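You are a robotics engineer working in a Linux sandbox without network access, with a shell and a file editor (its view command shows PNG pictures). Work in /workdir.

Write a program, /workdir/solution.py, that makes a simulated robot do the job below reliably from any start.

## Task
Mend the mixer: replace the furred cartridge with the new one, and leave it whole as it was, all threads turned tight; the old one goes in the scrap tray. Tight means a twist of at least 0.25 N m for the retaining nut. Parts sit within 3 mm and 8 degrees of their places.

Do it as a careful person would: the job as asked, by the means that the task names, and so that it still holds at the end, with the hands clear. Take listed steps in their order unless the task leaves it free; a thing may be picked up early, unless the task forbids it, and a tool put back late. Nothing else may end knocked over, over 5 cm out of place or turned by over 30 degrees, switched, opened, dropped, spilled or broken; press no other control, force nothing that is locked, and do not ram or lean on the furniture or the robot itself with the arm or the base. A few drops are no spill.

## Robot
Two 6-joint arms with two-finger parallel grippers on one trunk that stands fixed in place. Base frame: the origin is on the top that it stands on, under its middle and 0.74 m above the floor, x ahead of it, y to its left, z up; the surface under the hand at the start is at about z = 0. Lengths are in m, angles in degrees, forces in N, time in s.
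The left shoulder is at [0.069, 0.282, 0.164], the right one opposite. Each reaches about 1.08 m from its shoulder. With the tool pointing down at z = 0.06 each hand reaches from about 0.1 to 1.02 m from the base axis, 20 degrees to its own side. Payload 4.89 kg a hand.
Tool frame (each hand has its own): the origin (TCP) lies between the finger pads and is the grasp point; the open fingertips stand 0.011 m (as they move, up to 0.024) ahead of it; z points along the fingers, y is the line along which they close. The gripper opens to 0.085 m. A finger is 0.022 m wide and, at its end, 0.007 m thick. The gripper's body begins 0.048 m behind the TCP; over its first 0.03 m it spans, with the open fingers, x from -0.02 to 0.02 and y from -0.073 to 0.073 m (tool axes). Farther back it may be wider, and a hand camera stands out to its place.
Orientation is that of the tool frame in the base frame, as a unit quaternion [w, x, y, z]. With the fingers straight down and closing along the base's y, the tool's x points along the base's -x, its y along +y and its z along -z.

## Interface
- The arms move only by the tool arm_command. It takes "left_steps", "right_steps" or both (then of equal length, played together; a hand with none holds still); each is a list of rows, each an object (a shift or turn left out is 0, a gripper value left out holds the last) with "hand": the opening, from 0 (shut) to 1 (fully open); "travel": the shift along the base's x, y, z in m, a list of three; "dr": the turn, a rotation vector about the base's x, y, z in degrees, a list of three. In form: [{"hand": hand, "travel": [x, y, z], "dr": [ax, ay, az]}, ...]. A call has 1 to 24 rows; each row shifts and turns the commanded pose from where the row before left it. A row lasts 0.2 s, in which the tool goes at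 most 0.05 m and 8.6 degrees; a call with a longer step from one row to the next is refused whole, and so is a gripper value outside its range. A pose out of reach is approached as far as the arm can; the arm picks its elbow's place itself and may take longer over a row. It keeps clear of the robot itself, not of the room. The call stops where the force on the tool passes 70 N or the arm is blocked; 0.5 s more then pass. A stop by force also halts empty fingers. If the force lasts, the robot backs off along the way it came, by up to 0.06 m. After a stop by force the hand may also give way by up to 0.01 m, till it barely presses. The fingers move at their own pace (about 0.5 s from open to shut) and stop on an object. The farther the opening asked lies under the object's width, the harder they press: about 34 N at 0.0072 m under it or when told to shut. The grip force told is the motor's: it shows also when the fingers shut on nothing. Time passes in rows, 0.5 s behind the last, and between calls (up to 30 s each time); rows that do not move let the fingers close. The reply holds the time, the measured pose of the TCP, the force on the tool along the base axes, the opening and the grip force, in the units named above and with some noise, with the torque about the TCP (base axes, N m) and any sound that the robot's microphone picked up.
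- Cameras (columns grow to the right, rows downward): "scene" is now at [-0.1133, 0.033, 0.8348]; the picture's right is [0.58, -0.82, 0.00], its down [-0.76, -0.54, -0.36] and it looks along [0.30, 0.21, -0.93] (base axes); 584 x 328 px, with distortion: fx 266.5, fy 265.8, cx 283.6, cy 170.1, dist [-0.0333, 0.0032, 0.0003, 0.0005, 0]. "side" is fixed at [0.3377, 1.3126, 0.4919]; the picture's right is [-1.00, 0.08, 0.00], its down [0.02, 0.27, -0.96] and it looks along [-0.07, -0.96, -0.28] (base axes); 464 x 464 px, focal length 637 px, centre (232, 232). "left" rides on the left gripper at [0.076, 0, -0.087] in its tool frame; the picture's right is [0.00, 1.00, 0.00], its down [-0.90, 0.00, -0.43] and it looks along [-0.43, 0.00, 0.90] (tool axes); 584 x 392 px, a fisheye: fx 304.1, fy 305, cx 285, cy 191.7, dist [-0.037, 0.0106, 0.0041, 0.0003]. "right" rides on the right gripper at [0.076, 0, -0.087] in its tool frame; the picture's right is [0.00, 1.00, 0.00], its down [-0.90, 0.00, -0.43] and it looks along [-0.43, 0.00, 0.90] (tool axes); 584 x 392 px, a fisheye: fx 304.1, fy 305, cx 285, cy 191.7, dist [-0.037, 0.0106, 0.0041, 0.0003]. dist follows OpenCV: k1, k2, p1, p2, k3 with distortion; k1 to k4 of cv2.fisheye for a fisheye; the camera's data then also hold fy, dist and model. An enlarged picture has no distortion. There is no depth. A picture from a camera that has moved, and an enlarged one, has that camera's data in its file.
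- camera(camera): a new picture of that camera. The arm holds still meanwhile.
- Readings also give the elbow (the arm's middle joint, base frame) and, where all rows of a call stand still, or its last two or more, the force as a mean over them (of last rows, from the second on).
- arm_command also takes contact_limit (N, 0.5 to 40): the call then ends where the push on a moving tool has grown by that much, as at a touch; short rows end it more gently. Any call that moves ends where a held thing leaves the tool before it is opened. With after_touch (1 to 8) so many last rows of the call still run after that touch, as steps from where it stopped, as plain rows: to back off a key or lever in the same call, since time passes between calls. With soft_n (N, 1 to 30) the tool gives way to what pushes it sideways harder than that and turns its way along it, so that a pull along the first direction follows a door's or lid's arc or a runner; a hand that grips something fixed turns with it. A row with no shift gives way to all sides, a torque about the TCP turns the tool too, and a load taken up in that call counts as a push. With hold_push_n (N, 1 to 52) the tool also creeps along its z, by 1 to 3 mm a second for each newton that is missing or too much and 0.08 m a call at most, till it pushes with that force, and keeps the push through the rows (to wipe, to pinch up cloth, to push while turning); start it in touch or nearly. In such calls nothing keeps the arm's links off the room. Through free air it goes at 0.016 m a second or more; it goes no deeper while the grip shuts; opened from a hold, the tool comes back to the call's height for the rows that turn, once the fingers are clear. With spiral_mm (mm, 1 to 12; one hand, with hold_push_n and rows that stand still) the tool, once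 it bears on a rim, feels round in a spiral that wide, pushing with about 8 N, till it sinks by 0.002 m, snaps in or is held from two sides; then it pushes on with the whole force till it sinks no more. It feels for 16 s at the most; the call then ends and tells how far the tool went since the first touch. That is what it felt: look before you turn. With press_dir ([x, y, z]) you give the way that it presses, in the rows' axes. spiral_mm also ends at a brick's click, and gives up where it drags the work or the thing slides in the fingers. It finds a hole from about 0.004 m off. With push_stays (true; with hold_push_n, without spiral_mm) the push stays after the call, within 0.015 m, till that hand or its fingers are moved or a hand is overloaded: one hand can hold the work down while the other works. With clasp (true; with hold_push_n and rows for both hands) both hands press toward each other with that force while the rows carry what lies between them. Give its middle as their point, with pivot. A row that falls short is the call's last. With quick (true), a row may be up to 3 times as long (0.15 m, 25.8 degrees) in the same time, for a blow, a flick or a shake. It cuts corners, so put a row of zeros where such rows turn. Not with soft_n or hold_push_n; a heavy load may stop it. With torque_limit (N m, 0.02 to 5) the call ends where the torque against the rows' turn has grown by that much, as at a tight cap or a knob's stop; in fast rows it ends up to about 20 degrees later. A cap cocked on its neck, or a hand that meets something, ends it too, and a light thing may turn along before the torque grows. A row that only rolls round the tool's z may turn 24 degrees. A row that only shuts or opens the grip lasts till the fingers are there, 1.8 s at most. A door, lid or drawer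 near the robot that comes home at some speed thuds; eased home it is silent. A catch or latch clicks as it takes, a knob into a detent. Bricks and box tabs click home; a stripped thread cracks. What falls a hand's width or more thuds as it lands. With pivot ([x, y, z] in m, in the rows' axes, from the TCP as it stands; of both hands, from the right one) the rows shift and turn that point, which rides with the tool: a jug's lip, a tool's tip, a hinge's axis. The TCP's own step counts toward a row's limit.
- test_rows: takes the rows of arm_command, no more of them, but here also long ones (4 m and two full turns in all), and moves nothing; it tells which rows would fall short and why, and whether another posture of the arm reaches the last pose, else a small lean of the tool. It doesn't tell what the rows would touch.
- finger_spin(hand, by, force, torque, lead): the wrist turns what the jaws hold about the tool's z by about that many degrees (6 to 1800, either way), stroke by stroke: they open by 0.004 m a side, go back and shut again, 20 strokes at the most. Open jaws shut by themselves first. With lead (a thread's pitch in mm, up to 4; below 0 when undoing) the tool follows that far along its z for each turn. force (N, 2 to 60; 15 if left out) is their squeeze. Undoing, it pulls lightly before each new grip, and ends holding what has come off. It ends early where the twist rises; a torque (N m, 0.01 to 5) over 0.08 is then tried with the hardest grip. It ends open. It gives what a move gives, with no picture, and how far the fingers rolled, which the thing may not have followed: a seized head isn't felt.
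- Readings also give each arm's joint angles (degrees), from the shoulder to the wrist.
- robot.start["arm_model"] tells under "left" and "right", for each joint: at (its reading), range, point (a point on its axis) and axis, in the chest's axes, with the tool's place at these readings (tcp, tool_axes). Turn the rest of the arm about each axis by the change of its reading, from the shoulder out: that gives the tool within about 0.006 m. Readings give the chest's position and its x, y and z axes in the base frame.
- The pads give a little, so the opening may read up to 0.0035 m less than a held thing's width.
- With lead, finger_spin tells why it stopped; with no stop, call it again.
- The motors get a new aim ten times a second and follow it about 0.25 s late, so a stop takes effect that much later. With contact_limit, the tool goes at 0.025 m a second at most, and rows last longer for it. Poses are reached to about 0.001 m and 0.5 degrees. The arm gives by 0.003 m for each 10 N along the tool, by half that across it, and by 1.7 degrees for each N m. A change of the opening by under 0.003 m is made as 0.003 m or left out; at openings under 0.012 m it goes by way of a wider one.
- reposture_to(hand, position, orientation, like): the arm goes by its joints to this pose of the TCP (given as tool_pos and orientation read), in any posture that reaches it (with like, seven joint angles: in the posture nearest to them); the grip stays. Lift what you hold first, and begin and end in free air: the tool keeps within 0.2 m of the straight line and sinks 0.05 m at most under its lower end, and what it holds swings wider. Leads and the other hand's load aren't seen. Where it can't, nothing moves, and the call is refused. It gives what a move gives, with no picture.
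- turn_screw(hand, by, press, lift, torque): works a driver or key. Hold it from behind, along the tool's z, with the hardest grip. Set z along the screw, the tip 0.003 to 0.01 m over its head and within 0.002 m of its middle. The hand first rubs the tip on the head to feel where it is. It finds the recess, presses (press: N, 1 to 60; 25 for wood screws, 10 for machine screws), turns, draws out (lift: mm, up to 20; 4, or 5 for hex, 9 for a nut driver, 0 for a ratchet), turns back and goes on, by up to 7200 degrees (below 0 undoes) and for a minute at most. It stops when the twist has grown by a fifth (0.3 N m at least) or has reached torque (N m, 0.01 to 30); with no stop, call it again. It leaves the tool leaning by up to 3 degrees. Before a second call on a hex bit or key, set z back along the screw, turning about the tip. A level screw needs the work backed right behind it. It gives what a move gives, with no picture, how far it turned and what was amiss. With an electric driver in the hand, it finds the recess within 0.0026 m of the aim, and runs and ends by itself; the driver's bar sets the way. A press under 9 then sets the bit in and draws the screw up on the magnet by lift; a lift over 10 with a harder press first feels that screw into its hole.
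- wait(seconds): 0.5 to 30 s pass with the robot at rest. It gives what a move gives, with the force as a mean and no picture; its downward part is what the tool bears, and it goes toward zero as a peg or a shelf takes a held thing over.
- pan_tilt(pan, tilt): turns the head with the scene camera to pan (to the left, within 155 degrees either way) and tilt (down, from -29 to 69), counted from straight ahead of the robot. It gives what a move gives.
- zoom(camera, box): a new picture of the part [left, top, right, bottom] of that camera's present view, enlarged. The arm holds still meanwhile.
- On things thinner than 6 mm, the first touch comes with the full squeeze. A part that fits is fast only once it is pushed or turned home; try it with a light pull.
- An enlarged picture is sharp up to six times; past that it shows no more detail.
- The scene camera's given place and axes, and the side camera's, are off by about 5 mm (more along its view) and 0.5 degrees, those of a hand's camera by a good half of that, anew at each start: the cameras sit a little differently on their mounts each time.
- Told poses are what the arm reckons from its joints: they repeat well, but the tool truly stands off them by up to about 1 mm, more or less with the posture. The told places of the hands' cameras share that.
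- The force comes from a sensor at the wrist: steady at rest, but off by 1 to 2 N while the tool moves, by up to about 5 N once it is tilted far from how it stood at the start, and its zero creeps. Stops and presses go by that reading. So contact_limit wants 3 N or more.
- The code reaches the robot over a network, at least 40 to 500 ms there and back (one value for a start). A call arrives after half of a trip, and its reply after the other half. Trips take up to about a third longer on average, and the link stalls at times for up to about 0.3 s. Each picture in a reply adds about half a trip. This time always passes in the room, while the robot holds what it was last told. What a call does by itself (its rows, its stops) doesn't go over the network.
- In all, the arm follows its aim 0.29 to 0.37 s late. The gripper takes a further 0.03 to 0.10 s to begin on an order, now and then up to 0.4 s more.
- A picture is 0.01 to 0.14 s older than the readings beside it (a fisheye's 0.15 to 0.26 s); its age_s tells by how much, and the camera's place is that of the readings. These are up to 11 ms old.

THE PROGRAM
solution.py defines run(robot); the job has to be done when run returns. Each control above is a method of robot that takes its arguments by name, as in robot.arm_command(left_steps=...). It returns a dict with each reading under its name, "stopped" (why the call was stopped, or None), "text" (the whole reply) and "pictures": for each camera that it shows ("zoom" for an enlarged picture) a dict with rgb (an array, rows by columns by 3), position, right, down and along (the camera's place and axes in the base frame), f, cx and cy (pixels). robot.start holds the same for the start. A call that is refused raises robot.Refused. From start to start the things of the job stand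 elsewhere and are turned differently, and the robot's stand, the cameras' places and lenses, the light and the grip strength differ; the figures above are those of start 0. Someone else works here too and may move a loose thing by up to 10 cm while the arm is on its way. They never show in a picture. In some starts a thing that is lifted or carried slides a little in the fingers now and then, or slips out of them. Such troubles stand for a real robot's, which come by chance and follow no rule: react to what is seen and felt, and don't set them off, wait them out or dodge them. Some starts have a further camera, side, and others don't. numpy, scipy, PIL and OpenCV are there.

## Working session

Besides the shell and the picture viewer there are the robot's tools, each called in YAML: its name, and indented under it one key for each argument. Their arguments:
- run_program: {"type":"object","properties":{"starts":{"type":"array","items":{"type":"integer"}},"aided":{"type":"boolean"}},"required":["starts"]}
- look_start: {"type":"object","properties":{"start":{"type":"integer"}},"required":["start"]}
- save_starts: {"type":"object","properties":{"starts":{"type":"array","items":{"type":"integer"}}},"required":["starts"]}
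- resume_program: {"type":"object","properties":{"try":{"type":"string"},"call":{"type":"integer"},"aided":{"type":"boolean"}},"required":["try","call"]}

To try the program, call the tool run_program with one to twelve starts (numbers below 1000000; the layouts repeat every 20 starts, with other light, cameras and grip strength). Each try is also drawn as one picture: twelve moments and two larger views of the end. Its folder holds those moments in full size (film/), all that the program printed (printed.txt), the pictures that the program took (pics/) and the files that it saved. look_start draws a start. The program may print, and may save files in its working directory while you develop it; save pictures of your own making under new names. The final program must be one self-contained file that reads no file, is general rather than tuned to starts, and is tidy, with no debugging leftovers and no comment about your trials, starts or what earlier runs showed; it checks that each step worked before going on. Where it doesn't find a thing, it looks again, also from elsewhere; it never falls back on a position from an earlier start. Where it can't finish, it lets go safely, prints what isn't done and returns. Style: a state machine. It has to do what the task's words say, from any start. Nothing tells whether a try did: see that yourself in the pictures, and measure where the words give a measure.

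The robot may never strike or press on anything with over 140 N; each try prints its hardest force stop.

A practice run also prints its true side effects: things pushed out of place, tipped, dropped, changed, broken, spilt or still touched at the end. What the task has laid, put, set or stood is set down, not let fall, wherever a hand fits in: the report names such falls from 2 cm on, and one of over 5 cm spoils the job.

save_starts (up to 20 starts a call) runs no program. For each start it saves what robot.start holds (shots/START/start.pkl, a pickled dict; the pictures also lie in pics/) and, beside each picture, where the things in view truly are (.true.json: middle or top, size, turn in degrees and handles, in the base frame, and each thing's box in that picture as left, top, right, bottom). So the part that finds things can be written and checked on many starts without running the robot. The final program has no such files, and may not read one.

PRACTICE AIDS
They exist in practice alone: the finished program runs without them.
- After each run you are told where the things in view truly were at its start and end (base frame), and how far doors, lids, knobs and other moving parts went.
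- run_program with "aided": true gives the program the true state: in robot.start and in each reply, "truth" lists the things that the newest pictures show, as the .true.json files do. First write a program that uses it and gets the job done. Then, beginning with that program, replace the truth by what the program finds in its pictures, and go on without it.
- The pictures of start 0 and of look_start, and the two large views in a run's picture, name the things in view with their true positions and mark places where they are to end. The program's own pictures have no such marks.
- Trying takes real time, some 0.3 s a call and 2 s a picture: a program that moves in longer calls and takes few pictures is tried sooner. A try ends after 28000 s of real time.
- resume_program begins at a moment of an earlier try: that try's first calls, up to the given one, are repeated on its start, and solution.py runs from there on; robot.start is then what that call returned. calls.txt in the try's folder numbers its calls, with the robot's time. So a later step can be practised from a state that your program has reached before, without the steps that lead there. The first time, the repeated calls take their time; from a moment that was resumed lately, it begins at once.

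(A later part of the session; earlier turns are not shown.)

```bash
cd /workdir && cat src/e_bench.py src/dev.py; cat b.sh final.sh x.sh inj.sh lg.sh tr.sh sm.sh; ls runs/051_start114/pics | tail -50; ls runs/051_start114/film
```

```text
# ----------------------------------------------------------------------------- the table

TRAY_FLOOR, TRAY_RIM, PLATE_TOP, STEM_TOP = 0.004, 0.03, 0.0138, 0.168
PLATE_BOX = corners((-0.08, 0.12), (-0.085, 0.085), (PLATE_TOP,))
CLUTTER = Prism(frame(), 0, 0, 0, 2, 0.05)      # whatever may lie on the table unseen


class Bench:
    """What is known of the table: the mixer with the parts on it, the trays, and the places of the loose parts."""

    def __init__(self, bases=()):
        self.mounted, self.places = [OLD, RING, NUT, DOME, LEVER], {}
        self.others = [Prism(frame([*base, 0]), 0, 0, 0, 0.08, 0.24) for base in bases]
        self.mixer = self.scrap = self.spares = self.table = self.skyline = None

    def survey(self, view):
        """Finds the mixer and the trays in a picture from the head; tells whether it did."""
        table = Map(view, 0.012)
        plate, blue = table.rectangle(0.5 * table.blue + 0.5 * (table.seen & ~table.wood), 0.18, 0.15)
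        guesses = [plate @ frame(yaw=yaw) @ frame((-0.02, 0, 0)) for yaw in (0, 180)]
        mixer, quality = best(fit([view], PLATE, guess, (10, 10, 15, 0.1, 0.1, 5), 0.008) for guess in guesses)
        scrap, red = table.rectangle(table.red, 0.13, 0.12)
        spares, green = table.rectangle(table.green, 0.13, 0.12)
        LOG('survey', np.array([blue, quality, red, green]).round(2), mixer[:2, 3], round(yaw_of(mixer)))  # dev
        if min(blue, quality, red, green) < 0.4:
            return False
        if not self.places:
            self.places[NEW] = frame([*spares[:2, 3], TRAY_FLOOR], 180)
        self.table, self.mixer, self.scrap, self.spares = table, level(mixer, 0), scrap, spares
        known = [Prism(pose, -half, half, half, 0, 0).distance(table.points) < 0.03
                 for pose, half in ((plate, 0.09), (scrap, 0.065), (spares, 0.065))]
        self.skyline = Skyline(table, ~table.wood & ~np.any(known, 0) & (table.xy[..., 0] > mixer[0, 3]))
        return True

    def seat(self, part):
        return self.mixer @ frame((0, 0, part.seat))

    def poses(self):
        return [(part, self.seat(part)) for part in self.mounted] + list(self.places.items())

    def floors(self, place):
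        """The heights at which a fallen part may lie at that place."""
        return [0.002, PLATE_TOP] + [pose[2, 3] + part.height for part, pose in self.places.items()
                                     if norm(pose[:2, 3] - place) < 0.05]

    def on_seat(self, part, pose):
        """Whether the part is surely where it belongs; a seated new cartridge hides its lug."""
        off = inv(self.seat(part)) @ pose
        return (norm(off[:2, 3]) < 0.004 and -0.003 < off[2, 3] < part.play and lean_of(off) < 8
                and part is not NEW and (part is not LEVER or abs(yaw_of(off)) < 10))

    def in_scrap(self, part, pose):
        middle = apply(inv(self.scrap) @ pose, part.middle)
        return np.abs(middle[:2]).max() < 0.048 and middle[2] < 0.045

    def prisms(self):
        """The known things that stand in the hand's way."""
        things = [Prism(self.mixer, -0.07, 0.11, 0.075, 0, PLATE_TOP),      # plate
                  Prism(self.mixer, -0.029, 0.029, 0.029, 0.006, 0.033),    # bolts
                  Prism(self.mixer, 0, 0.105, 0, 0.018, 0.113),             # spout
                  Prism(self.mixer, 0, 0, 0, 0.027, 0.115),                 # body
                  Prism(self.mixer, 0, 0, 0, 0.021, 0.127)]                 # neck
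        for tray, top in ((self.scrap, TRAY_RIM), (self.spares, 0.012)):
            things += [Prism(tray @ frame(yaw=yaw), 0.058, 0.065, 0.065, 0, top) for yaw in (0, 90, 180, 270)]
        return things + self.others + [prism for part, pose in self.poses() for prism in part.prisms(pose)]

    def obstacles(self):
        return [] if self.table is None else [self.skyline, *self.prisms()]

    def solids(self):
        """What may hide a part: the mixer, and the other parts on it and around it."""
        parts = [solid for part, pose in self.poses() for solid in placed(part.shape.solids, pose)]
        return placed(BODY, self.mixer) + parts

    def way_out(self, point):
        """The level shift that takes a part at that point farthest from what stands around it."""
        things = [self.skyline] + [thing for thing in self.prisms() if thing.top > point[2] - 0.008]
        ways = np.array([0.05 * frame(yaw=yaw)[:3, 0] for yaw in range(0, 360, 20)])
        room = sum(np.min([thing.distance(point + share * ways) for thing in things], 0) for share in (0.3, 0.6, 1))
        return ways[np.argmax(room)]

    def scrap_spots(self):
        """Places in the scrap tray, each with its cost."""
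        return [(10 * norm(shift), apply(self.scrap, shift) + (0, 0, TRAY_FLOOR))
                for shift in corners((-0.02, 0, 0.02), (-0.02, 0, 0.02), (0,))]

    def spots(self, part):
        """Places on the bare table beyond the mixer to put the part down, each with its cost."""
        points, room = self.table.points[::4, ::4] * (1, 1, 0), self.table.clearance()[::4, ::4]
        for thing in self.prisms():
            room = np.minimum(room, thing.distance(points) + (0.01 if thing.top < 0.015 else -0.015))
        room = room - norm(part.outline[:, :2] - part.middle[:2], axis=1).max()
        cost = (norm(points - self.mixer[:3, 3], axis=-1) - 6 * np.minimum(room, 0.03) - 2 * np.minimum(room, 0.06)
                + 4 * np.maximum(0.12 - self.skyline.distance(points), 0) + 2 * np.maximum(-0.1 - points[..., 1], 0))
        free = (room > 0.005) & (points[..., 0] > self.mixer[0, 3] + 0.03) & (points[..., 1] < 0.25)
        return list(zip(cost[free], points[free]))



# ======================================================================= development only
import pickle, traceback, time as _time
np.set_printoptions(precision=4, suppress=True, linewidth=170)
_LOG = []
_F = open('trace.txt', 'w')
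_print = print
def print(*a):
    _print(*a); _print('#', *a, file=_F, flush=True)
def LOG(*a): _print('#', *a, file=_F, flush=True)
def TAG(view, tag, **k):
    view.meta.update(tag=tag, **k)
    with open('views.pkl', 'wb') as f: pickle.dump(_LOG, f)
_vinit = View.__init__
def _vi(self, picture, pose, blinds=()):
    _vinit(self, picture, pose, blinds)
    self.meta = dict(n=picture.get('n'), f=picture['f'], cx=picture['cx'], cy=picture['cy'], cam=pose, truth=picture.get('truth'), reading=_Proxy.last)
    _LOG.append(self.meta)
View.__init__ = _vi
class _Proxy:
    last = None
    def __init__(s, r):
        s._r = r; s.start = r.start; s.Refused = r.Refused; s.n = 0; s.seen = {}
    def __getattr__(s, name):
        def call(**k):
            r = globals()['INJECT'](s._r, k) if name == 'arm_command' and 'INJECT' in globals() else getattr(s._r, name)(**k); s.n += 1
            side = 'left' if 'left_steps' in k else 'right'
            rows = k.get(side + '_steps')
            d = f'{s.n:4d} {name[:7]}'
            if rows:
                hands = [round(x['hand'] * 85, 1) for x in rows if 'hand' in x]
                d += f" {side[0]} n={len(rows)} d={(np.sum([x.get('travel', [0, 0, 0]) for x in rows], 0) * 1000).round(1)} r={np.sum([x.get('dr', [0, 0, 0]) for x in rows], 0).round(1)} {hands or ''}"
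            d += ' ' + ' '.join(f'{a}={np.round(b, 2) if not isinstance(b, str) else b}' for a, b in k.items() if not a.endswith('steps'))
            if 'time' in r:
                _Proxy.last = {a: b for a, b in r.items() if a not in ('text', 'pictures', 'truth')}
                d += f" -> t={r['time']} p={r[side + '_tool_pos']} j6={r[side + '_joint angles'][-1]} F={r[side + '_force']} M={r[side + '_moment']} w={r[side + '_gripper_width']} g={r[side + '_gripper_force']}"
            if r.get('stopped'): d += f"\n        STOP {r['stopped']}"
            for ln in r.get('text', '').split('\n'):
                if ln and ln != 'taken' and not ln.startswith(('time:', 'left_', 'right_', 'chest', 'head pan', 'left joints', 'right joints')) and 'times; it has' not in ln and ln != r.get('stopped'): d += '\n        >> ' + ln[:200]
            for p in (r.get('pictures') or {}).values(): p['n'] = s.n; p['truth'] = r.get('truth')
            for t in r.get('truth') or []:
                c = t.get('centre')
                if c is None or 'switch' in t['name']: continue
                key = (tuple(c), t.get('yaw'), t.get('tilt'))
                if s.seen.get(t['name']) != key: d += f"\n        true {t['name']} {c} yaw {t.get('yaw')} tilt {t.get('tilt')}"
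                s.seen[t['name']] = key
            _print(d, file=_F, flush=True)
            return r
        return call
_run = run
def run(robot):
    p = _Proxy(robot)
    try: _run(p)
    except Exception:
        LOG(traceback.format_exc()[-700:]); print(traceback.format_exc().strip().split('\n')[-1])
        for c in ('right', 'scene'): p.camera(camera=c)
    with open('views.pkl', 'wb') as f: pickle.dump(_LOG, f)
#!/bin/sh
cd /workdir/src; cat a_geom.py b_shapes.py c_vision.py d_arm.py e_bench.py f_job.py dev.py > ../solution.py; cd /tmp; python3 -m pyflakes /workdir/solution.py 2>/dev/null; python3 -m py_compile /workdir/solution.py
#!/bin/sh
# the deliverable: no dev lines
cd /workdir/src; cat a_geom.py b_shapes.py c_vision.py d_arm.py e_bench.py f_job.py | grep -v '# dev$' > ../solution.py; python3 -m py_compile /workdir/solution.py
#!/bin/sh
# experiment: stdin defines run(robot)
cd /workdir/src; cat > /tmp/exp.py; cat a_geom.py b_shapes.py c_vision.py d_arm.py e_bench.py f_job.py /tmp/exp.py dev.py > ../solution.py; python3 -m py_compile /workdir/solution.py
#!/bin/sh
# inj.sh seed "LEVER, DOME,"
{ echo "_SEED=$1"; echo "_WHICH=lambda: ($2)"; cat /workdir/dev/inject.py; } | /workdir/x.sh
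#!/bin/sh
# compact log of a run: lg.sh run [pattern]
grep '^#' /workdir/runs/$1/trace.txt | grep -v '^#   mixer 1.0' | sed 's/^# *//; s/  */ /g; s/\[ /[/g; s/ \]/]/g' | awk '/^==/{printf "\n"} {printf "%s | ", $0} END{print ""}' | cut -c1-${2:-600}
#!/bin/sh
# only the lines of a run that concern troubles
/workdir/lg.sh $1 3000 | grep -E 'Trouble|lost |pinch|drag|give|Error|Not done|mended' | sed -E 's/changes \[.*\]\] lost at/at/; s/ \| (pull|rock|screwed|mixer) [^|]*//g; s/ \| (pull|rock|screwed|mixer) [^|]*//g; s/(seated|held|loose) ([0-9.]+) [^|]*/\1 \2 /g; s/ call [0-9]+//' | cut -c1-${2:-420}
#!/bin/sh
# one line per run: forces, rises, lowest qualities
for r in /workdir/runs/$1*; do echo -n "$(basename $r): "; grep '^#' $r/trace.txt | sed 's/\[ */[/g' | awk '/^# ==/{st=$3; ph=$4} /^# +(pull|rock)/{f=-$3; if (f>m[st]) m[st]=f} /pressed/{for(i=1;i<=NF;i++) if ($i ~ /\]$/) if (!(st in p)) p[st]=$(i+1); if ($0 !~ /snap/) ns=ns" NOSNAP-"st} /^# +tight/{t=$3} /^# +(seated|held|loose|lug|mixer|finish|scrap) /{if (!($2 in q) || $3<q[$2]) {q[$2]=$3; w[$2]=st}} /^# +seated/{if (ph=="on") {z=$6; sub(/\]/,"",z); rise[st]=z}} /^# cal/{c=$3} END{printf "pull %d %d press %d %d tight %s cal %s rise", m["lever"], m["dome"], p["lever"], p["dome"], t, c; for (k in rise) printf " %s%.1f", substr(k,1,2), rise[k]; printf " q"; for (k in q) printf " %s%.2f(%s)", substr(k,1,2), q[k], substr(w[k],1,2); print ns}'; done
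254_zoom.json
254_zoom.png
255_zoom.json
255_zoom.png
259_zoom.json
259_zoom.png
262_scene.json
262_scene.png
263_zoom.json
263_zoom.png
266_zoom.json
266_zoom.png
269_zoom.json
269_zoom.png
278_zoom.json
278_zoom.png
303_zoom.json
303_zoom.png
311_scene.json
311_scene.png
312_zoom.json
312_zoom.png
315_zoom.json
315_zoom.png
318_zoom.json
318_zoom.png
326_scene.json
326_scene.png
327_zoom.json
327_zoom.png
330_zoom.json
330_zoom.png
333_zoom.json
333_zoom.png
341_scene.json
341_scene.png
342_zoom.json
342_zoom.png
345_zoom.json
345_zoom.png
348_zoom.json
348_zoom.png
355_scene.json
355_scene.png
356_zoom.json
356_zoom.png
359_zoom.json
359_zoom.png
362_zoom.json
362_zoom.png
00_0s.png
01_29s.png
02_53s.png
03_87s.png
04_125s.png
05_169s.png
06_229s.png
07_295s.png
08_392s.png
09_527s.png
10_556s.png
11_613s.png
```

```bash
cd /workdir && cat src/a_geom.py src/b_shapes.py
```

```text
"""Replaces the cartridge of a basin mixer.

Poses are 4 x 4 matrices in the base frame.  A part's own frame stands in the middle of its
underside, z up and x toward its nose (spout, lug or handle).  Lengths are in m, angles in degrees.
"""
import re
from collections import Counter, namedtuple
from contextlib import suppress

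import cv2
import numpy as np
from numpy.linalg import inv, norm
from scipy.spatial.transform import Rotation

MM = 0.001


# ----------------------------------------------------------------------------- poses

def frame(position=(0, 0, 0), yaw=0.0, rotation=None):
    pose = np.eye(4)
    pose[:3, :3] = Rotation.from_euler("z", yaw, degrees=True).as_matrix() if rotation is None else rotation
    pose[:3, 3] = position
    return pose


def turned(vector):
    return frame(rotation=Rotation.from_rotvec(vector, degrees=True).as_matrix())


def tilted(yaw, roll, pitch):
    return frame(yaw=yaw) @ turned((roll, 0, 0)) @ turned((0, pitch, 0))


def nudge(x):
    """The pose change made of a shift in mm and a rotation vector."""
    return frame(np.asarray(x[:3]) * MM) @ turned(x[3:6])


def raised(pose, height):
    return frame((0, 0, height)) @ pose


def backed(pose, distance):
    """A tool pose drawn back along the fingers."""
    return pose @ frame((0, 0, -distance))


def level(pose, height):
    return frame([*pose[:2, 3], height], yaw_of(pose))


def apply(pose, points):
    return np.asarray(points) @ pose[:3, :3].T + pose[:3, 3]


def yaw_of(pose):
    """The turn about the upright of a standing part, or of a tool that points down or sideways."""
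    up = 1 if pose[2, 2] > 0.5 else -1
    return np.degrees(np.arctan2(pose[1, 0] - up * pose[0, 1], pose[0, 0] + up * pose[1, 1]))


def lean_of(pose):
    return np.degrees(np.arccos(np.clip(pose[2, 2], -1, 1)))


def wrapped(angle):
    return (angle + 180) % 360 - 180


def rotation_between(a, b):
    return Rotation.from_matrix(b[:3, :3] @ a[:3, :3].T).as_rotvec(degrees=True)


def alike(a, b, distance, angle):
    return norm((a - b)[:3, 3]) < distance and norm(rotation_between(a, b)) < angle


def corners(x, y, z):
    return np.array([(a, b, c) for a in x for b in y for c in z])


def grown(points, margin):
    return points + margin * np.sign(points - points.mean(0)) * (1, 1, 0)


def downward(position, yaw):
    """A tool pose with the fingers down and the camera toward yaw."""
    return frame(position, yaw) @ np.diag([1.0, -1.0, -1.0, 1.0])


# ----------------------------------------------------------------------------- shapes
# An edge is a list of rows: point, outward direction, tangent, and the tint that its inner side
# has more of than its outer side (ANY where every change of colour will do).

ANY, BLUE, RED, PALE, NOT_GREEN = (0, 0, 0), (-0.7, 0, 0.7), (0.8, -0.4, -0.4), (0.9, 0, -0.3), (0, -0.7, 0.7)


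def edge(points, outward, tangents, tint):
    return np.hstack([np.broadcast_to(np.asarray(a, float), (len(points), 3))
                      for a in (points, outward, tangents, tint)])


def circle(radius, z, tint=ANY, centre=(0, 0), count=60):
    angle = (np.arange(count) + 0.5) / count * 2 * np.pi
    radial = np.stack([np.cos(angle), np.sin(angle), 0 * angle], 1)
    return edge(radial * radius + [*centre, z], radial, np.cross([0, 0, 1], radial), tint)


def line(a, b, outward, tint=ANY, count=12):
    a, b = np.array(a, float), np.array(b, float)
    return edge(a + np.outer((np.arange(count) + 0.5) / count, b - a), outward, (b - a) / norm(b - a), tint)


def rectangle(x0, x1, half, z, tint=ANY, count=12):
    return np.vstack([line((x0, s * half, z), (x1, s * half, z), (0, s, 0), tint, count) for s in (-1, 1)]
                     + [line((x, -half, z), (x, half, z), (s, 0, 0), tint, count) for x, s in ((x0, -1), (x1, 1))])


def facing(rows, eye, sign=1):
    """The edges whose outer side faces the eye, or with sign -1 faces away from it."""
    return rows[sign * np.sum((eye - rows[:, :3]) * rows[:, 3:6], 1) > 0]


def rim(radius, z, up, eye):
    """The outline of a cylinder's upper end, or with up -1 of its lower end."""
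    return facing(circle(radius, z), eye, -up * np.sign(eye[2] - z))


def shoulder(radius, top, bend, eye):
    """The outline of a cylinder's rounded upper edge."""
    rows = circle(radius - bend, top - bend)
    aside, above = np.sum((eye - rows[:, :3]) * rows[:, 3:6], 1), eye[2] - rows[:, 2]
    slope = np.arctan2(above, aside) - np.sign(above) * np.arccos(bend / np.maximum(bend, np.hypot(aside, above)))
    rows[:, 3:6] = rows[:, 3:6] * np.cos(slope)[:, None] + np.outer(np.sin(slope), (0, 0, 1))
    rows[:, :3] += bend * rows[:, 3:6]
    return rows[slope > 0]


def flanks(radius, z0, z1, eye):
    """The outline of a cylinder's sides."""
    aside = np.arccos(radius / max(radius, np.hypot(*eye[:2])))
    count = int((z1 - z0) / 2.5 * np.hypot(*eye[:2]) / norm(eye)) + 1
    outward = [np.array([np.cos(a), np.sin(a), 0]) for a in np.arctan2(eye[1], eye[0]) + np.array([-aside, aside])]
    return np.vstack([line(out * radius + (0, 0, z0), out * radius + (0, 0, z1), out, ANY, count) for out in outward])


def bar(pose, half, eye):
    """The outline of a box."""
    arms, rows = pose[:3, :3].T * np.array(half)[:, None], []
    for along, one, other in (arms, arms[[1, 2, 0]], arms[[2, 0, 1]]):
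        for a, b in ((one, other), (one, -other), (-one, other), (-one, -other)):
            at = pose[:3, 3] + a + b
            if (a @ (eye - at) > 0) != (b @ (eye - at) > 0):
                rows.append(line(at - along, at + along, a / norm(a) + b / norm(b), ANY, int(norm(along) / 1.8) + 1))
    return np.vstack(rows)


def tube(radius, z0, z1, bore=-1.0):
    def inside(p):
        r = np.hypot(p[..., 0], p[..., 1])
        return (p[..., 2] > z0) & (p[..., 2] < z1) & (r < radius) & (r > bore)
    return inside


def block(x0, x1, y0, y1, z0, z1):
    return lambda p: np.all((p > (x0, y0, z0)) & (p < (x1, y1, z1)), axis=-1)


def placed(solids, pose):
    """The solids of a thing whose frame stands at pose."""
    back = inv(pose)
    return [lambda p, solid=solid: solid(apply(back, p)) for solid in solids]


def hidden(points, eye, solids):
    """Which of the points the solids hide from the eye."""
    way = eye - points
    reach = norm(way, axis=1, keepdims=True)
    steps = np.concatenate([np.arange(1.2, 20, 1.0), np.arange(20, 300, 3.0)]) * MM
    rays = points[:, None] + np.minimum(steps / reach, 0.85)[..., None] * way[:, None]
    return np.any([solid(rays).any(1) for solid in solids] + [np.zeros(len(points), bool)], axis=0)


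class Shape:
    """What a thing looks like: its edges as seen from an eye, and the solids that hide them (in mm).

    white is a further shape whose points lie on the thing's white faces.
    """

    def __init__(self, edges, solids, white=None):
        self.edges, self.white = edges, white
        self.solids = [lambda p, solid=solid: solid(p / MM) for solid in solids]

    def visible(self, view, pose, whole=False):
        """The edges that the picture can show; with whole, all that the thing itself does not hide."""
        eye = apply(inv(pose), view.pose[:3, 3])
        edges = np.vstack(self.edges(eye / MM)) * np.repeat([MM, 1, 1, 1], 3)
        edges = edges[~hidden(edges[:, :3], eye, self.solids)]
        if whole:
            return edges
        points = apply(pose, edges[:, :3])
        return edges[~hidden(points, view.pose[:3, 3], view.blinds) & view.shows(view.pixels(points))]

    def discoloured(self, view, pose):
        """Whether the picture shows a strong colour where the thing is white."""
        points = self.white.visible(view, pose)[:, :3] if self.white else ()
        if len(points) < 6:
            return False
        colours = view.colours(view.pixels(apply(pose, points)))
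        return np.mean(colours.min(1) < 0.63 * colours.max(1)) > 0.4


def plate_edges(eye):
    return ([rectangle(-69.7, 109.7, 74.7, 13.8, BLUE, 30), rectangle(86, 102.2, 55.3, 13.8, PALE, 14)]
            + [circle(4.6, 32.3, PALE, (x, y), 12) for x in (-29, 29) for y in (-29, 29)])


def dots(z):
    return [circle(2.95, z, BLUE, (0, 6), 20), circle(2.95, z, RED, (0, -6), 20)]


def hub_edges(eye):
    return [shoulder(23.95, 24.2, 6.2, eye), rim(23.95, 2, -1, eye), flanks(23.95, 2, 17, eye), *dots(25.1)]


def lever_edges(eye):
    return [*hub_edges(eye), bar(HANDLE, (36.3, 10.9, 3.1), eye), rectangle(-4.9, 4.9, 4.9, 0, count=4)]


def dome_edges(eye):
    from_below = [circle(26.25, -0.7), circle(24.65, -0.7), circle(13.5, 29.6)]
    from_above = [facing(circle(26.45, 0.1), eye), circle(13.5, 33.6)]
    return [shoulder(26.45, 36, 12.5, eye), flanks(26.45, 2, 20, eye), *(from_below if eye[2] < 0 else from_above)]


def nut_edges(eye):
    mouth = [circle(21, 0)] if eye[2] < 0 else []
    return [rim(23.4, 22.4, 1, eye), rim(23.4, 0.65, -1, eye), flanks(23.4, 2, 21, eye),
            circle(13.05, 22.65, count=48), *mouth]


def ring_edges(eye):
    return [rim(17.2, 7.95, 1, eye), rim(17.2, 0.95, -1, eye), rim(12.5, 7.1, -1, eye), rim(12.5, 1.35, 1, eye)]


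def ring_face(eye):
    return [circle(15, 7.95 if eye[2] > 4 else 0.95, count=30)]


def cartridge_edges(eye):
    return [rim(17.5, 0.5, -1, eye), flanks(17.5, 2, 29, eye), flanks(12, 31, 48, eye), circle(12, 49.4, count=48),
            rectangle(-4.5, 4.5, 4.5, 67.8, count=4)]


def old_edges(eye):
    return [rim(17.5, 30.2, 1, eye), *cartridge_edges(eye)]


def new_edges(eye):
    return [circle(17.55, 30.2, NOT_GREEN), circle(12, 30.2, PALE, count=48), *cartridge_edges(eye)]


def lugged_edges(eye):
    return [*new_edges(eye), line((19.5, -3, 22.2), (19.5, 3, 22.2), (1, 0, 0), PALE, 8),
            *[line((19, s * 3.87, 23), (19, s * 3.87, 26), (0, s, 0), PALE, 6) for s in (-1, 1)]]


HANDLE = frame((54.5, 0, 23.35)) @ turned((0, -8, 0))
TAP = [tube(32, 30, 45), tube(28, 30, 150), block(0, 122, -18, 18, 70, 112)]
TOP = [tube(25, 150, 175.5), block(15, 96, -16, 16, 160, 188)]
CARTRIDGE = [tube(17.1, 1, 29.6), tube(11.6, 1, 48.6), block(-4.2, 4.2, -4.2, 4.2, 1, 67.2)]
PLATE = Shape(plate_edges, TAP)
WHOLE_MIXER = Shape(lambda eye: plate_edges(eye) + dots(176.3), TAP + TOP)
BODY = [tube(0.026, 0.014, 0.095), tube(0.026, 0.014, 0.113, 0.0195), tube(0.0205, 0.1, 0.126, 0.019),
        block(0.024, 0.12, -0.016, 0.016, 0.074, 0.11)]
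LUGGED = Shape(lugged_edges, CARTRIDGE)
LEVER_SOLIDS = [tube(23.3, 1.2, 20), *placed([block(-35, 35, -10, 10, -2.3, 2.3)], HANDLE)]
HUB = Shape(hub_edges, LEVER_SOLIDS)


# ----------------------------------------------------------------------------- the parts

FINGERTIP = 0.023   # how far the fingertips stand ahead of the TCP
LEEWAY = 0.016      # how much wider than a part the fingers open
FIXED = 0.01        # the spread of a coordinate that a fit is to leave as it is

# The tool's pose in the part's frame, the width between the fingers, how awkward the grasp is, and
# if the other hand is needed to set the part upright, the turns about its axis at which that can take it.
Grasp = namedtuple("Grasp", "pose width cost turns")


def pinches(point, width, pitches, turns=(), rolls=(0,)):
    """Grasps across a point of a part (in mm), from these directions and to several depths."""
    ways = [frame(np.array(point) * MM) @ tilted(0, roll, pitch) for roll in rolls for pitch in pitches]
    return [Grasp(way @ downward((0, 0, FINGERTIP - depth * MM), 0), width * MM, (8 - depth) / 40,
                  turns if lean_of(way) > 35 else ())
            for way in ways for depth in (8, 5, 2, -1)]


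def attitudes(leans, step):
    """The ways in which a round part may come to rest."""
    return [tilted(yaw, 0, lean) for lean in leans for yaw in range(0, 360, step if lean % 180 else 360)]


class Part:
    """A part of the mixer, given in mm.  Its seat counts from the table, the other heights from its underside.

    width, grip   the opening and the TCP's height in the grasp for fitting it
    rests         the ways in which it may lie after a slip
    pinches       the grasps that take it from there
    squeeze       how far under its width the fingers are told to shut
    play          how high over its seat it may stand before it is fastened
    swivel        how far a fit may turn it about its axis (next to nothing for a round part)
    sure          the quality of a fit that ends a search for it
    handle        further points of its outline
    """

    def __init__(self, name, shape, radius, height, seat, width, grip, rests, pinches,
                 squeeze=10, play=3, swivel=FIXED, sure=0.65, handle=()):
        self.name, self.shape, self.rests, self.pinches = name, shape, rests, pinches
        self.radius, self.height, self.seat = radius * MM, height * MM, seat * MM
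        self.squeeze, self.play, self.swivel, self.sure = squeeze * MM, play * MM, swivel, sure
        self.grasp = Grasp(downward((0, 0, grip * MM), 0), width * MM, 0, ())
        self.box = MM * corners((-radius, radius), (-radius, radius), (0, height))
        self.outline = np.vstack([self.box, MM * np.reshape(handle, (-1, 3))])
        self.bulk = [tube(self.radius + 2 * MM, -2 * MM, self.height), *shape.solids]
        self.middle = (self.outline.min(0) + self.outline.max(0)) / 2
        self.extent = np.ptp(self.outline, axis=0).max() / 2

    def prisms(self, pose):
        """The room that it takes up at that pose."""
        flat, top = level(pose, 0), apply(pose, self.outline)[:, 2].max()
        handle = [Prism(flat, 0, self.outline[:, 0].max(), 0.011, 0, top)] if self is LEVER else []
        return [Prism(flat, 0, 0, 0, self.radius, top), *handle]

    def resting(self, attitude, place):
        """Its pose in that attitude, with its middle over the place and its lowest point at the place's height."""
        foot = np.r_[apply(attitude, self.middle)[:2], apply(attitude, self.outline)[:, 2].min()]
        return frame(np.array(place) - foot) @ attitude


FROM_ABOVE, FROM_BELOW, ASLANT = (0, 15, -15, 30, -30), (180, 165, 195, 150, 210), (60, -60)
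LEVER = Part("lever", Shape(lever_edges, LEVER_SOLIDS),
             radius=24, height=25, seat=151, width=48, grip=25.6, swivel=5, sure=0.48,
             handle=np.vstack([corners((46, 69, 92), (-11, 11), (25,)), corners((92,), (-11, 11), (32,))]),
             rests=[tilted(yaw, roll, 4 * (abs(roll) > 90))
                    for roll in (0, 30, -30, 90, -90, 150, -150, 180) for yaw in range(0, 360, 8)],
             pinches=(pinches((50, 0, 22.7), 22, FROM_ABOVE[:3] + FROM_BELOW[:3], (0,), rolls=(0, 180))
                      + pinches((50, 0, 22.7), 7, (8, 188), (0,), rolls=(90, -90))))
DOME = Part("dome", Shape(dome_edges, [tube(25.8, 1, 25, 22)]),
            radius=26, height=33, seat=115, width=52, grip=28,
            rests=attitudes((0, 25, 45, 90, 155, 180), 20),
            pinches=pinches((0, 0, 13), 52, FROM_ABOVE + ASLANT) + pinches((0, 0, 13), 52, FROM_BELOW, (90, -90)))
NUT = Part("nut", Shape(nut_edges, [tube(22.8, 1, 21.5, 20)]),
           radius=24, height=22, seat=119, width=47, grip=24, play=6.5,
           rests=attitudes((0, 25, 45, 90, 155, 180), 20),
           pinches=pinches((0, 0, 11), 47, FROM_ABOVE + ASLANT) + pinches((0, 0, 11), 47, FROM_BELOW, (90, -90)))
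RING = Part("ring", Shape(ring_edges, [], white=Shape(ring_face, [])),
            radius=17, height=8, seat=129, width=33, grip=24.5, squeeze=5,
            rests=attitudes((0, 25, 45, 90), 20),
            pinches=pinches((0, 0, 4), 33, FROM_ABOVE + ASLANT))
OLD, NEW = (Part(name, Shape(edges, CARTRIDGE),
                 radius=18, height=68, seat=99, width=24, grip=57, squeeze=5, swivel=3,
                 rests=attitudes((0, 25, 50, 70, 90), 15),
                 pinches=(pinches((0, 0, 42), 24, FROM_ABOVE)
                          + pinches((0, 0, 13), 35, (75, 90, 105, 120, -120), (0, 180))))
            for name, edges in (("old cartridge", old_edges), ("new cartridge", new_edges)))
```

```bash
cd /workdir && python3 - <<'E'
from PIL import Image, ImageDraw
import glob
names=['259_zoom','263_zoom','266_zoom','269_zoom','278_zoom','303_zoom','312_zoom','315_zoom','318_zoom','330_zoom','333_zoom','362_zoom']
W,H=420,320
im=Image.new('RGB',(W*4,H*3))
for i,n in enumerate(names):
    p=Image.open(f'runs/051_start114/pics/{n}.png').convert('RGB'); p.thumbnail((W,H)); ImageDraw.Draw(p).text((4,4),n,fill=(255,255,0))
    im.paste(p,((i%4)*W,(i//4)*H))
im.save('/tmp/m114.png')
E
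cat src/c_vision.py
```

```text
# ----------------------------------------------------------------------------- seeing

class View:
    """An enlarged picture with the pose of its camera and the solids that stand in its way."""

    def __init__(self, picture, pose, blinds=()):
        self.rgb = cv2.GaussianBlur(picture["rgb"].astype(np.float32), (0, 0), 0.8)
        self.f, self.centre = picture["f"], np.array([picture["cx"], picture["cy"]])
        self.pose, self.blinds = pose, list(blinds)

    def pixels(self, points, pose=None):
        local = apply(inv(self.pose if pose is None else pose), points)
        return self.f * local[..., :2] / np.maximum(local[..., 2:], MM) + self.centre

    def shows(self, pixels):
        return np.all((pixels > 2) & (pixels < np.array(self.rgb.shape[1::-1]) - 3), axis=-1)

    def colours(self, pixels):
        flat = pixels.reshape(-1, 2).astype(np.float32)
        padded = np.pad(flat, ((0, -len(flat) % 1024), (0, 0))).reshape(-1, 1024, 2)
        found = cv2.remap(self.rgb, padded, None, cv2.INTER_LINEAR, borderMode=cv2.BORDER_REPLICATE)
        return found.reshape(-1, 3)[:len(flat)].reshape(pixels.shape[:-1] + (3,))

    def scale(self, point):
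        """Pixels to the metre at that point."""
        return self.f / apply(inv(self.pose), point)[2]


def camera_pose(picture):
    axes = np.array([picture["right"], picture["down"], picture["along"]]).T
    return frame(picture["position"], rotation=Rotation.from_matrix(axes).as_matrix())


def drawn(view, pose, edges):
    """Pixels, outward normals and tangents of the edges in the picture."""
    pixels = view.pixels(apply(pose, edges[:, :3]))
    along = view.pixels(apply(pose, edges[:, :3] + 0.1 * MM * edges[:, 6:9])) - pixels
    along /= norm(along, axis=1, keepdims=True) + 1e-12
    normals = along[:, ::-1] * [1, -1]
    out = view.pixels(apply(pose, edges[:, :3] + 0.1 * MM * edges[:, 3:6])) - pixels
    return pixels, normals * np.where(np.sum(normals * out, 1) < 0, -1, 1)[:, None], along


def contrast(step, tint):
    """How strong an edge is whose inner side has that much more colour than its outer side."""
    return np.where(np.any(tint, -1), np.sum(step * tint, -1), norm(step, axis=-1) / np.sqrt(3))


def match(view, pose, edges, reach):
    """For each edge point the best edge of the picture within reach: pixel, normal, weight."""
    pixels, normals, along = drawn(view, pose, edges)
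    far = max(3.0, reach * view.scale(apply(pose, edges[:, :3].mean(0))))
    offsets = np.arange(-np.ceil(far) - 1, np.ceil(far) + 1.1, 0.5)
    strips = (pixels[:, None, None] + offsets[:, None, None] * normals[:, None, None]
              + np.arange(-2, 3)[:, None] * along[:, None, None])
    profile = view.colours(strips).mean(2)
    strength = contrast(profile[:, :-4] - profile[:, 4:], edges[:, None, 9:12])
    before, here, after, offsets = strength[:, :-2], strength[:, 1:-1], strength[:, 2:], offsets[3:-3]
    peaks = (here >= before) & (here > after) & (here > 3)
    top = np.arange(len(edges)), np.argmax(peaks * here * np.exp(-(offsets / far) ** 2), 1)
    bend = np.minimum(before[top] - 2 * here[top] + after[top], -1e-6)
    shift = peaks[top] * (offsets[top[1]] + 0.25 * (before[top] - after[top]) / bend)
    return pixels + shift[:, None] * normals, normals, peaks[top] * np.minimum(here[top] / 12, 1)


def fit(views, shape, pose, spread, reach, mount_spread=(1e-6,) * 6):
    """Lays the shape's edges on those of the pictures.

    spread tells how far the pose may be off along and about its own axes (mm, degrees), and
    mount_spread the same for the camera.  Returns the pose, the share of the edges that was
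    found, and the change to the camera's pose.
    """
    sigma, x = np.concatenate([spread, mount_spread]), np.zeros(12)
    cameras = [view.pose for view in views]
    reaches = [reach * 0.6 ** k for k in range(12) if reach * 0.6 ** k > 0.8 * MM] + [0.8 * MM, 0.6 * MM]
    for reach in reaches:
        now, found = pose @ nudge(x), []
        for view, camera in zip(views, cameras):
            view.pose = camera @ nudge(x[6:])
            edges = shape.visible(view, now)
            if len(edges) < 12:
                return now, 0.0, np.eye(4)
            found.append((view, camera, edges[:, :3], view.scale(apply(now, edges[:, :3].mean(0))),
                          *match(view, now, edges, reach)))

        def misses(x):
            thing, mount = pose @ nudge(x), nudge(x[6:])
            return np.concatenate([
                np.sum((view.pixels(apply(thing, points), camera @ mount) - pixels) * normals, 1) / scale
                for view, camera, points, scale, pixels, normals, _ in found])

        strengths = np.concatenate([f[-1] for f in found])
        miss = misses(x)
        slopes = np.stack([(misses(x + 0.01 * unit) - miss) / 0.01 for unit in np.eye(12)], 1)
        trust = 20 * len(views) / len(miss) / (0.1 * MM) ** 2
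        for _ in range(4):
            weights = trust * strengths / (1 + (miss / (0.35 * reach)) ** 2) ** 2
            step = -np.linalg.solve(slopes.T @ (weights[:, None] * slopes) + np.diag(sigma ** -2),
                                    slopes.T @ (weights * miss) + x / sigma ** 2)
            x, miss = x + step, miss + slopes @ step
    now, close = pose @ nudge(x), max(0.35 * MM, 0.7 / min(f[3] for f in found))
    if any(shape.discoloured(view, now) for view in views):
        return now, 0.0, np.eye(4)
    return now, float(np.mean((strengths > 0) & (np.abs(miss) < close))), nudge(x[6:])


def ranked(fits):
    return sorted(fits, key=lambda found: -found[1])


def best(fits):
    """The pose and the quality of the best of these fits."""
    return ranked(fits)[0][:2]


def slope_field(view, tint, blur):
    """For each pixel the way in which the tint grows; for ANY, that of the strongest change, its angle doubled."""
    smooth = cv2.GaussianBlur(view.rgb, (0, 0), blur)
    slope = (cv2.Sobel(smooth, -1, 1, 0) + 1j * cv2.Sobel(smooth, -1, 0, 1)) * blur / 8
    if np.any(tint):
        slope = slope @ np.float32(tint)
        return slope / np.sqrt(np.abs(slope) ** 2 + 2.0 ** 2)
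    return np.sum(slope ** 2, -1) / (np.sum(np.abs(slope) ** 2, -1) + 3 * 2.0 ** 2)


def search(view, shape, poses, half, step=1.5 * MM, tile=0.04):
    """Tries the shape at all level shifts of these poses, up to half either way; gives the best poses, best first."""
    blur = max(1.0, 0.6 * step * view.scale(poses[0][:3, 3]))
    tiles = int(np.ceil(half / tile))
    grid = np.arange(-half / tiles, half / tiles + step / 2, step)
    shifts = corners(grid, grid, (0,))
    local = (shifts @ view.pose[:3, :3]).astype(np.float32)
    middles = (np.arange(tiles) * 2 + 1) * half / tiles - half
    size, fields, found = np.array(view.rgb.shape[1::-1]), {}, []
    for pose in [frame(middle) @ pose for middle in corners(middles, middles, (0,)) for pose in poses]:
        edges = shape.visible(view, pose, whole=True)
        normals = drawn(view, pose, edges)[1] @ [1, 1j]
        points = apply(inv(view.pose) @ pose, edges[:, :3]).astype(np.float32) + local[:, None]
        pixels = np.rint(view.f * points[..., :2] / points[..., 2:] + view.centre).astype(int)
        pixels = np.clip(pixels, 0, size - 1)
        score = np.zeros(len(shifts))
        for tint in map(tuple, np.unique(edges[:, 9:], axis=0)):
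            if tint not in fields:
                fields[tint] = slope_field(view, tint, blur)
            these = np.all(edges[:, 9:] == tint, 1)
            wanted = -normals[these] if np.any(tint) else normals[these] ** 2
            score += np.real(fields[tint][pixels[:, these, 1], pixels[:, these, 0]] @ np.conj(wanted))
        found.append((frame(shifts[np.argmax(score)]) @ pose, score.max() / len(edges)))
    return [pose for pose, _ in ranked(found)]


def find(view, shape, poses, half, spread):
    """The pose of a thing that stands like one of the poses, shifted by up to half, and how well it fits."""
    return best(fit([view], shape, pose, spread, 0.002) for pose in search(view, shape, poses, half)[:4])


def locate(views, part, places, solids):
    """The pose of a part that lies near one of the places, in whatever attitude, and how well it fits."""
    swivel = 8 if part is LEVER else FIXED
    shifted, leaning, found = (6, 6, 6, FIXED, FIXED, swivel), (6, 6, 6, 8, 8, swivel), []
    poses = [part.resting(attitude, place) for attitude in part.rests for place in places]
    for view in views:
        guesses = search(view, part.shape, poses, 0.04, 2.5 * MM)
        best_of_each_lean = {round(lean_of(pose)): pose for pose in reversed(guesses)}
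        for pose in guesses[:5] + list(best_of_each_lean.values()):
            for spread in (shifted, leaning):
                found.append(fit(views, part.shape, fit([view], part.shape, pose, spread, 0.003)[0], spread, 0.004))
    found += [fit(views, part.shape, f[0], leaning, 0.0015) for f in ranked(found)[:8]]
    return best((pose, quality + 0.05 * (abs(pose[2, 2]) > 0.9999) - sunk(views[0], part.shape, pose, solids))
                for pose, quality, _ in found)


def sunk(view, shape, pose, solids):
    """Whether a shape at that pose would reach well into the solids or the table."""
    eye = apply(inv(pose), view.pose[:3, 3]) / MM
    points = apply(pose, np.vstack(shape.edges(eye) + shape.edges(eye * (-1, -1, 1)))[:, :3] * MM)
    around = points + corners((-MM, MM), (-MM, MM), (0,))[:, None]
    return np.mean(np.any([solid(around).all(0) for solid in solids] + [points[:, 2] < -0.003], 0)) > 0.03


def find_lug(view, pose):
    """The new cartridge's pose turned to where its pale lug shows, or None."""
    bulk = placed([tube(0.0178, 0, 0.0305), tube(0.013, 0, 0.0505), tube(0.008, 0, 0.069)], pose) + view.blinds
    yaws = np.arange(0, 360, 3)
    points = np.array([apply(pose @ frame(yaw=yaw), (0.0195, 0, 0.0255)) for yaw in yaws])
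    pale = np.where(hidden(points, view.pose[:3, 3], bulk), np.nan, view.colours(view.pixels(points)) @ (1, 0, 0))
    lug = np.mean([np.roll(pale, k) for k in range(-2, 3)], 0)
    beside = np.fmax(np.roll(pale, 7), np.roll(pale, -7))
    score = np.nan_to_num(lug - beside)
    return pose @ frame(yaw=yaws[np.argmax(score)]) if score.max() > 25 else None


class Map:
    """The table from above, as a picture shows it at one height, sorted by colour."""
    CELL = 0.004

    def __init__(self, view, height, x=(0.04, 0.76), y=(-0.46, 0.62)):
        x, y = np.meshgrid(np.arange(*x, self.CELL), np.arange(*y, self.CELL), indexing="ij")
        self.points = np.stack([x, y, np.full_like(x, height)], -1)
        self.xy, self.eye, pixels = self.points[..., :2], view.pose[:3, 3], view.pixels(self.points)
        self.seen, self.light = view.shows(pixels), np.log(view.colours(pixels) + 8)
        hue = self.light[..., [0, 2]] - self.light[..., [1]]
        warm = self.seen & (hue[..., 0] > 0.05) & (hue[..., 0] < 0.5) & (hue[..., 1] < -0.15)
        red, blue = np.moveaxis(hue - (np.median(hue[warm], axis=0) if warm.sum() > 200 else (0.2, -0.33)), -1, 0)
        self.wood = self.seen & (np.abs(red) < 0.13) & (blue > -0.3) & (blue < 0.14)
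        self.blue = self.seen & (blue - red > 0.6) & (blue > 0.35)
        self.red = self.seen & (red > 0.4) & (blue > 0.05)
        self.green = self.seen & (red < -0.3) & (blue < 0.4)

    def rectangle(self, mask, length, width):
        """The pose of the rectangle that the mask fills best while leaving its surround clear, and its score."""
        cells = int(np.hypot(length, width) / 2 / self.CELL) + 5
        grid = np.stack(np.meshgrid(*[np.arange(-cells, cells + 1) * self.CELL] * 2, indexing="ij"), -1)
        winner = None, -1.0
        for yaw in range(0, 180, 4):
            beyond = np.max(np.abs(grid @ frame(yaw=yaw)[:2, :2]) - (length / 2, width / 2), -1)
            inner, surround = beyond < 0, (beyond > 0.002) & (beyond < 0.016)
            kernel = np.float32(inner / inner.sum() - surround / surround.sum())
            score = cv2.filter2D(np.float32(mask), -1, kernel, borderType=cv2.BORDER_REPLICATE)
            at = np.unravel_index(np.argmax(score), score.shape)
            if score[at] > winner[1]:
                winner = frame([*self.xy[at], 0], yaw), float(score[at])
        return winner

    def distance_from(self, mask):
        return cv2.distanceTransform(np.pad(~mask, 1).astype(np.uint8), cv2.DIST_L2, 5)[1:-1, 1:-1] * self.CELL

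    def clearance(self):
        """How far each cell is from anything but bare table."""
        return self.distance_from(cv2.medianBlur(self.wood.astype(np.uint8), 3) == 0)

    def changes(self, before, solids):
        """The places that look most unlike they did before, but for what the solids hide."""
        change = self.light - before.light
        changed = self.seen & before.seen & (norm(change - np.median(change, axis=(0, 1)), axis=-1) > 0.3)
        changed[changed] = ~hidden(self.points[changed], self.eye, solids)
        weight, places = cv2.GaussianBlur(changed.astype(np.float32), (0, 0), 2.5), []
        while weight.max() > 0.15 and len(places) < 10:
            places.append(self.xy[np.unravel_index(np.argmax(weight), weight.shape)])
            weight[norm(self.xy - places[-1], axis=-1) < 0.04] = 0
        return places


class Prism(namedtuple("Prism", "pose x0 x1 half rounding top")):
    """Something that stands in the way: a rectangle with a rounded border, from the table up to top."""

    def distance(self, points):
        x, y, _ = np.moveaxis(apply(inv(self.pose), points), -1, 0)
        return np.hypot(x - np.clip(x, self.x0, self.x1), np.maximum(np.abs(y) - self.half, 0)) - self.rounding

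    def tops(self, points, margin):
        return np.where(self.distance(points) < margin, self.top, 0)


class Skyline:
    """The big things at the back of the table, each taken to rise like the leaning leaflet."""
    SLOPE, TOP = 2.75, 0.28

    def __init__(self, table, unknown):
        big = cv2.morphologyEx(unknown.astype(np.uint8), cv2.MORPH_OPEN, np.ones((19, 19), np.uint8)) > 0
        self.heights = big * np.minimum(self.SLOPE * Map.CELL * np.cumsum(big, 0), self.TOP)
        self.corner, self.room = table.xy[0, 0], table.distance_from(big)

    def cells(self, points):
        cells = np.rint((points[..., :2] - self.corner) / Map.CELL).astype(int)
        return tuple(np.moveaxis(np.clip(cells, 0, np.array(self.room.shape) - 1), -1, 0))

    def distance(self, points):
        return self.room[self.cells(points)]

    def tops(self, points, margin):
        around = corners((-margin, 0, margin), (-margin, 0, margin), (0,))
        return self.heights[self.cells(points + around[:, None])].max(0)


def shortfall(points, things, margin, gap=0.0):
    """How much higher the points have to be to keep that gap over the table and over all things within the margin."""
    tops = np.max([np.zeros(len(points))] + [thing.tops(points, margin) for thing in things], 0)
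    return np.max(tops + gap - points[:, 2])
```

View /tmp/m114.png

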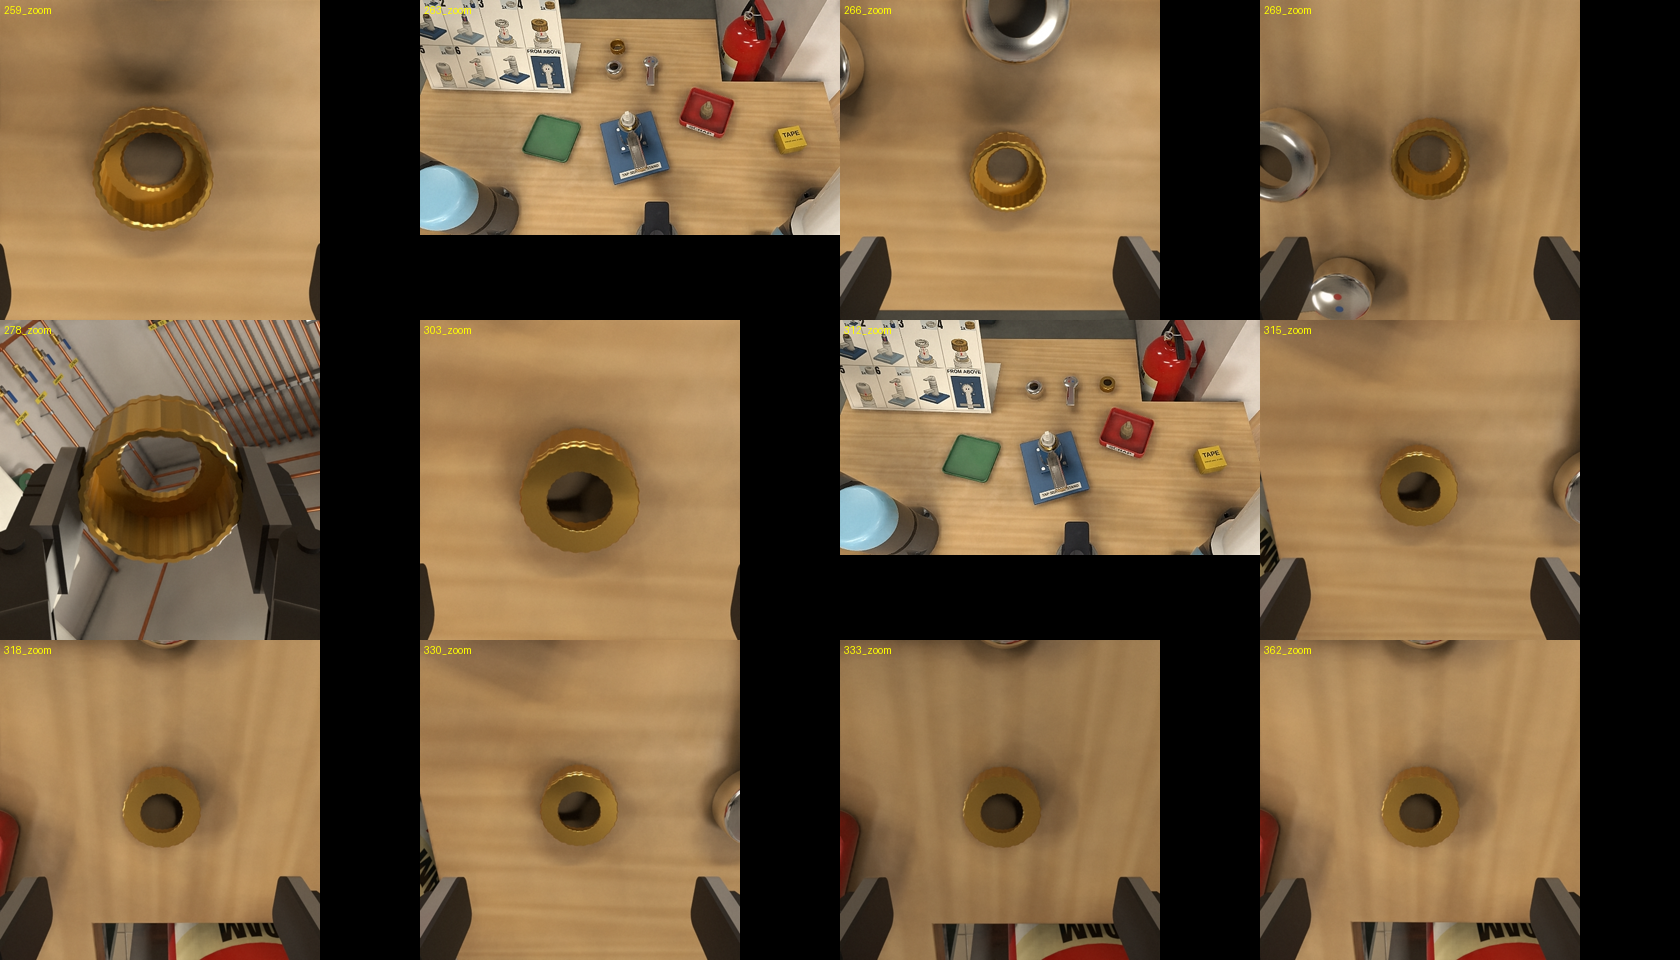

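```bash
cd /workdir && ./b.sh && wc -l solution.py
```

```text
1687 solution.py
```

run_program:
  starts: [114,119]
  aided: true

```text
start 114: the program ran to its end; ended at 510 s after 336 calls; force stops 0; side effects: none; picture: runs/052_start114/film.png
truly, at the start (base frame, m): guest room mixer middle [0.243, 0.064, 0.064], turned -73.0 degrees; new cartridge middle [0.27, 0.292, 0.038], turned -104.0 degrees; dome cover middle [0.266, 0.071, 0.131], turned -73.0 degrees; tap lever middle [0.233, 0.061, 0.167], turned -73.0 degrees; scrap top [0.347, -0.141, 0.004], turned -111.0 degrees; plant bay light switch middle [0.46, -0.455, 0.344], turned to 18.0 degrees (shut 0.0, open 18.0); mixer leaflet middle [0.52, 0.464, 0.133], turned -92.0 degrees; scrap tray middle [0.347, -0.141, 0.015], turned -111.0 degrees
truly, at the end (base frame, m): guest room mixer middle [0.243, 0.063, 0.064], turned -74.0 degrees; new cartridge middle [0.264, 0.07, 0.133], turned -74.0 degrees; dome cover middle [0.266, 0.07, 0.131], turned -73.0 degrees; tap lever middle [0.233, 0.061, 0.167], turned -74.0 degrees; furred cartridge middle [0.344, -0.139, 0.038], turned -89.0 degrees; scrap top [0.347, -0.141, 0.004], turned -111.0 degrees; scrap tray middle [0.347, -0.141, 0.015], turned -111.0 degrees; plant bay light switch middle [0.46, -0.455, 0.344], turned to 18.0 degrees (shut 0.0, open 18.0); tape carton middle [0.26, -0.36, 0.021], turned -79.0 degrees
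truly, parts that move: plant bay light switch turns from 0 (shut) to 18 (open) degrees: 18 at the start, 18 to 18 on the way, 18 at the end
Trouble: the old cartridge has slipped from the fingers
Trouble: the ring does not go on
Trouble: something lies where the ring was to go
The mixer is mended.

start 119: the program ran to its end; ended at 520 s after 281 calls; force stops 0; side effects: none; picture: runs/052_start119/film.png
truly, at the start (base frame, m): guest room mixer middle [0.204, 0.204, 0.064], turned -89.0 degrees; new cartridge middle [0.317, 0.392, 0.038], turned -104.0 degrees; dome cover middle [0.228, 0.205, 0.131], turned -89.0 degrees; tap lever middle [0.195, 0.204, 0.167], turned -89.0 degrees; scrap top [0.306, -0.184, 0.004], turned -66.0 degrees; spares tray middle [0.318, 0.392, 0.006], turned -104.0 degrees; scrap tray middle [0.306, -0.184, 0.015], turned -66.0 degrees; mixer leaflet middle [0.524, 0.397, 0.133], turned -85.0 degrees
truly, at the end (base frame, m): guest room mixer middle [0.204, 0.204, 0.064], turned -90.0 degrees; new cartridge middle [0.227, 0.204, 0.133], turned -91.0 degrees; dome cover middle [0.228, 0.204, 0.131], turned -89.0 degrees; tap lever middle [0.194, 0.204, 0.167], turned -90.0 degrees; furred cartridge middle [0.303, -0.184, 0.038], turned -94.0 degrees; scrap top [0.306, -0.184, 0.004], turned -66.0 degrees; scrap tray middle [0.306, -0.184, 0.015], turned -66.0 degrees; plant bay light switch middle [0.46, -0.455, 0.344], turned to 18.0 degrees (shut 0.0, open 18.0); tape carton middle [0.26, -0.36, 0.021], turned -79.0 degrees; shampoo miniature middle [0.0, -0.26, 0.009], turned -91.0 degrees
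truly, parts that move: plant bay light switch turns from 0 (shut) to 18 (open) degrees: 18 at the start, 18 to 18 on the way, 18 at the end
The mixer is mended.
```

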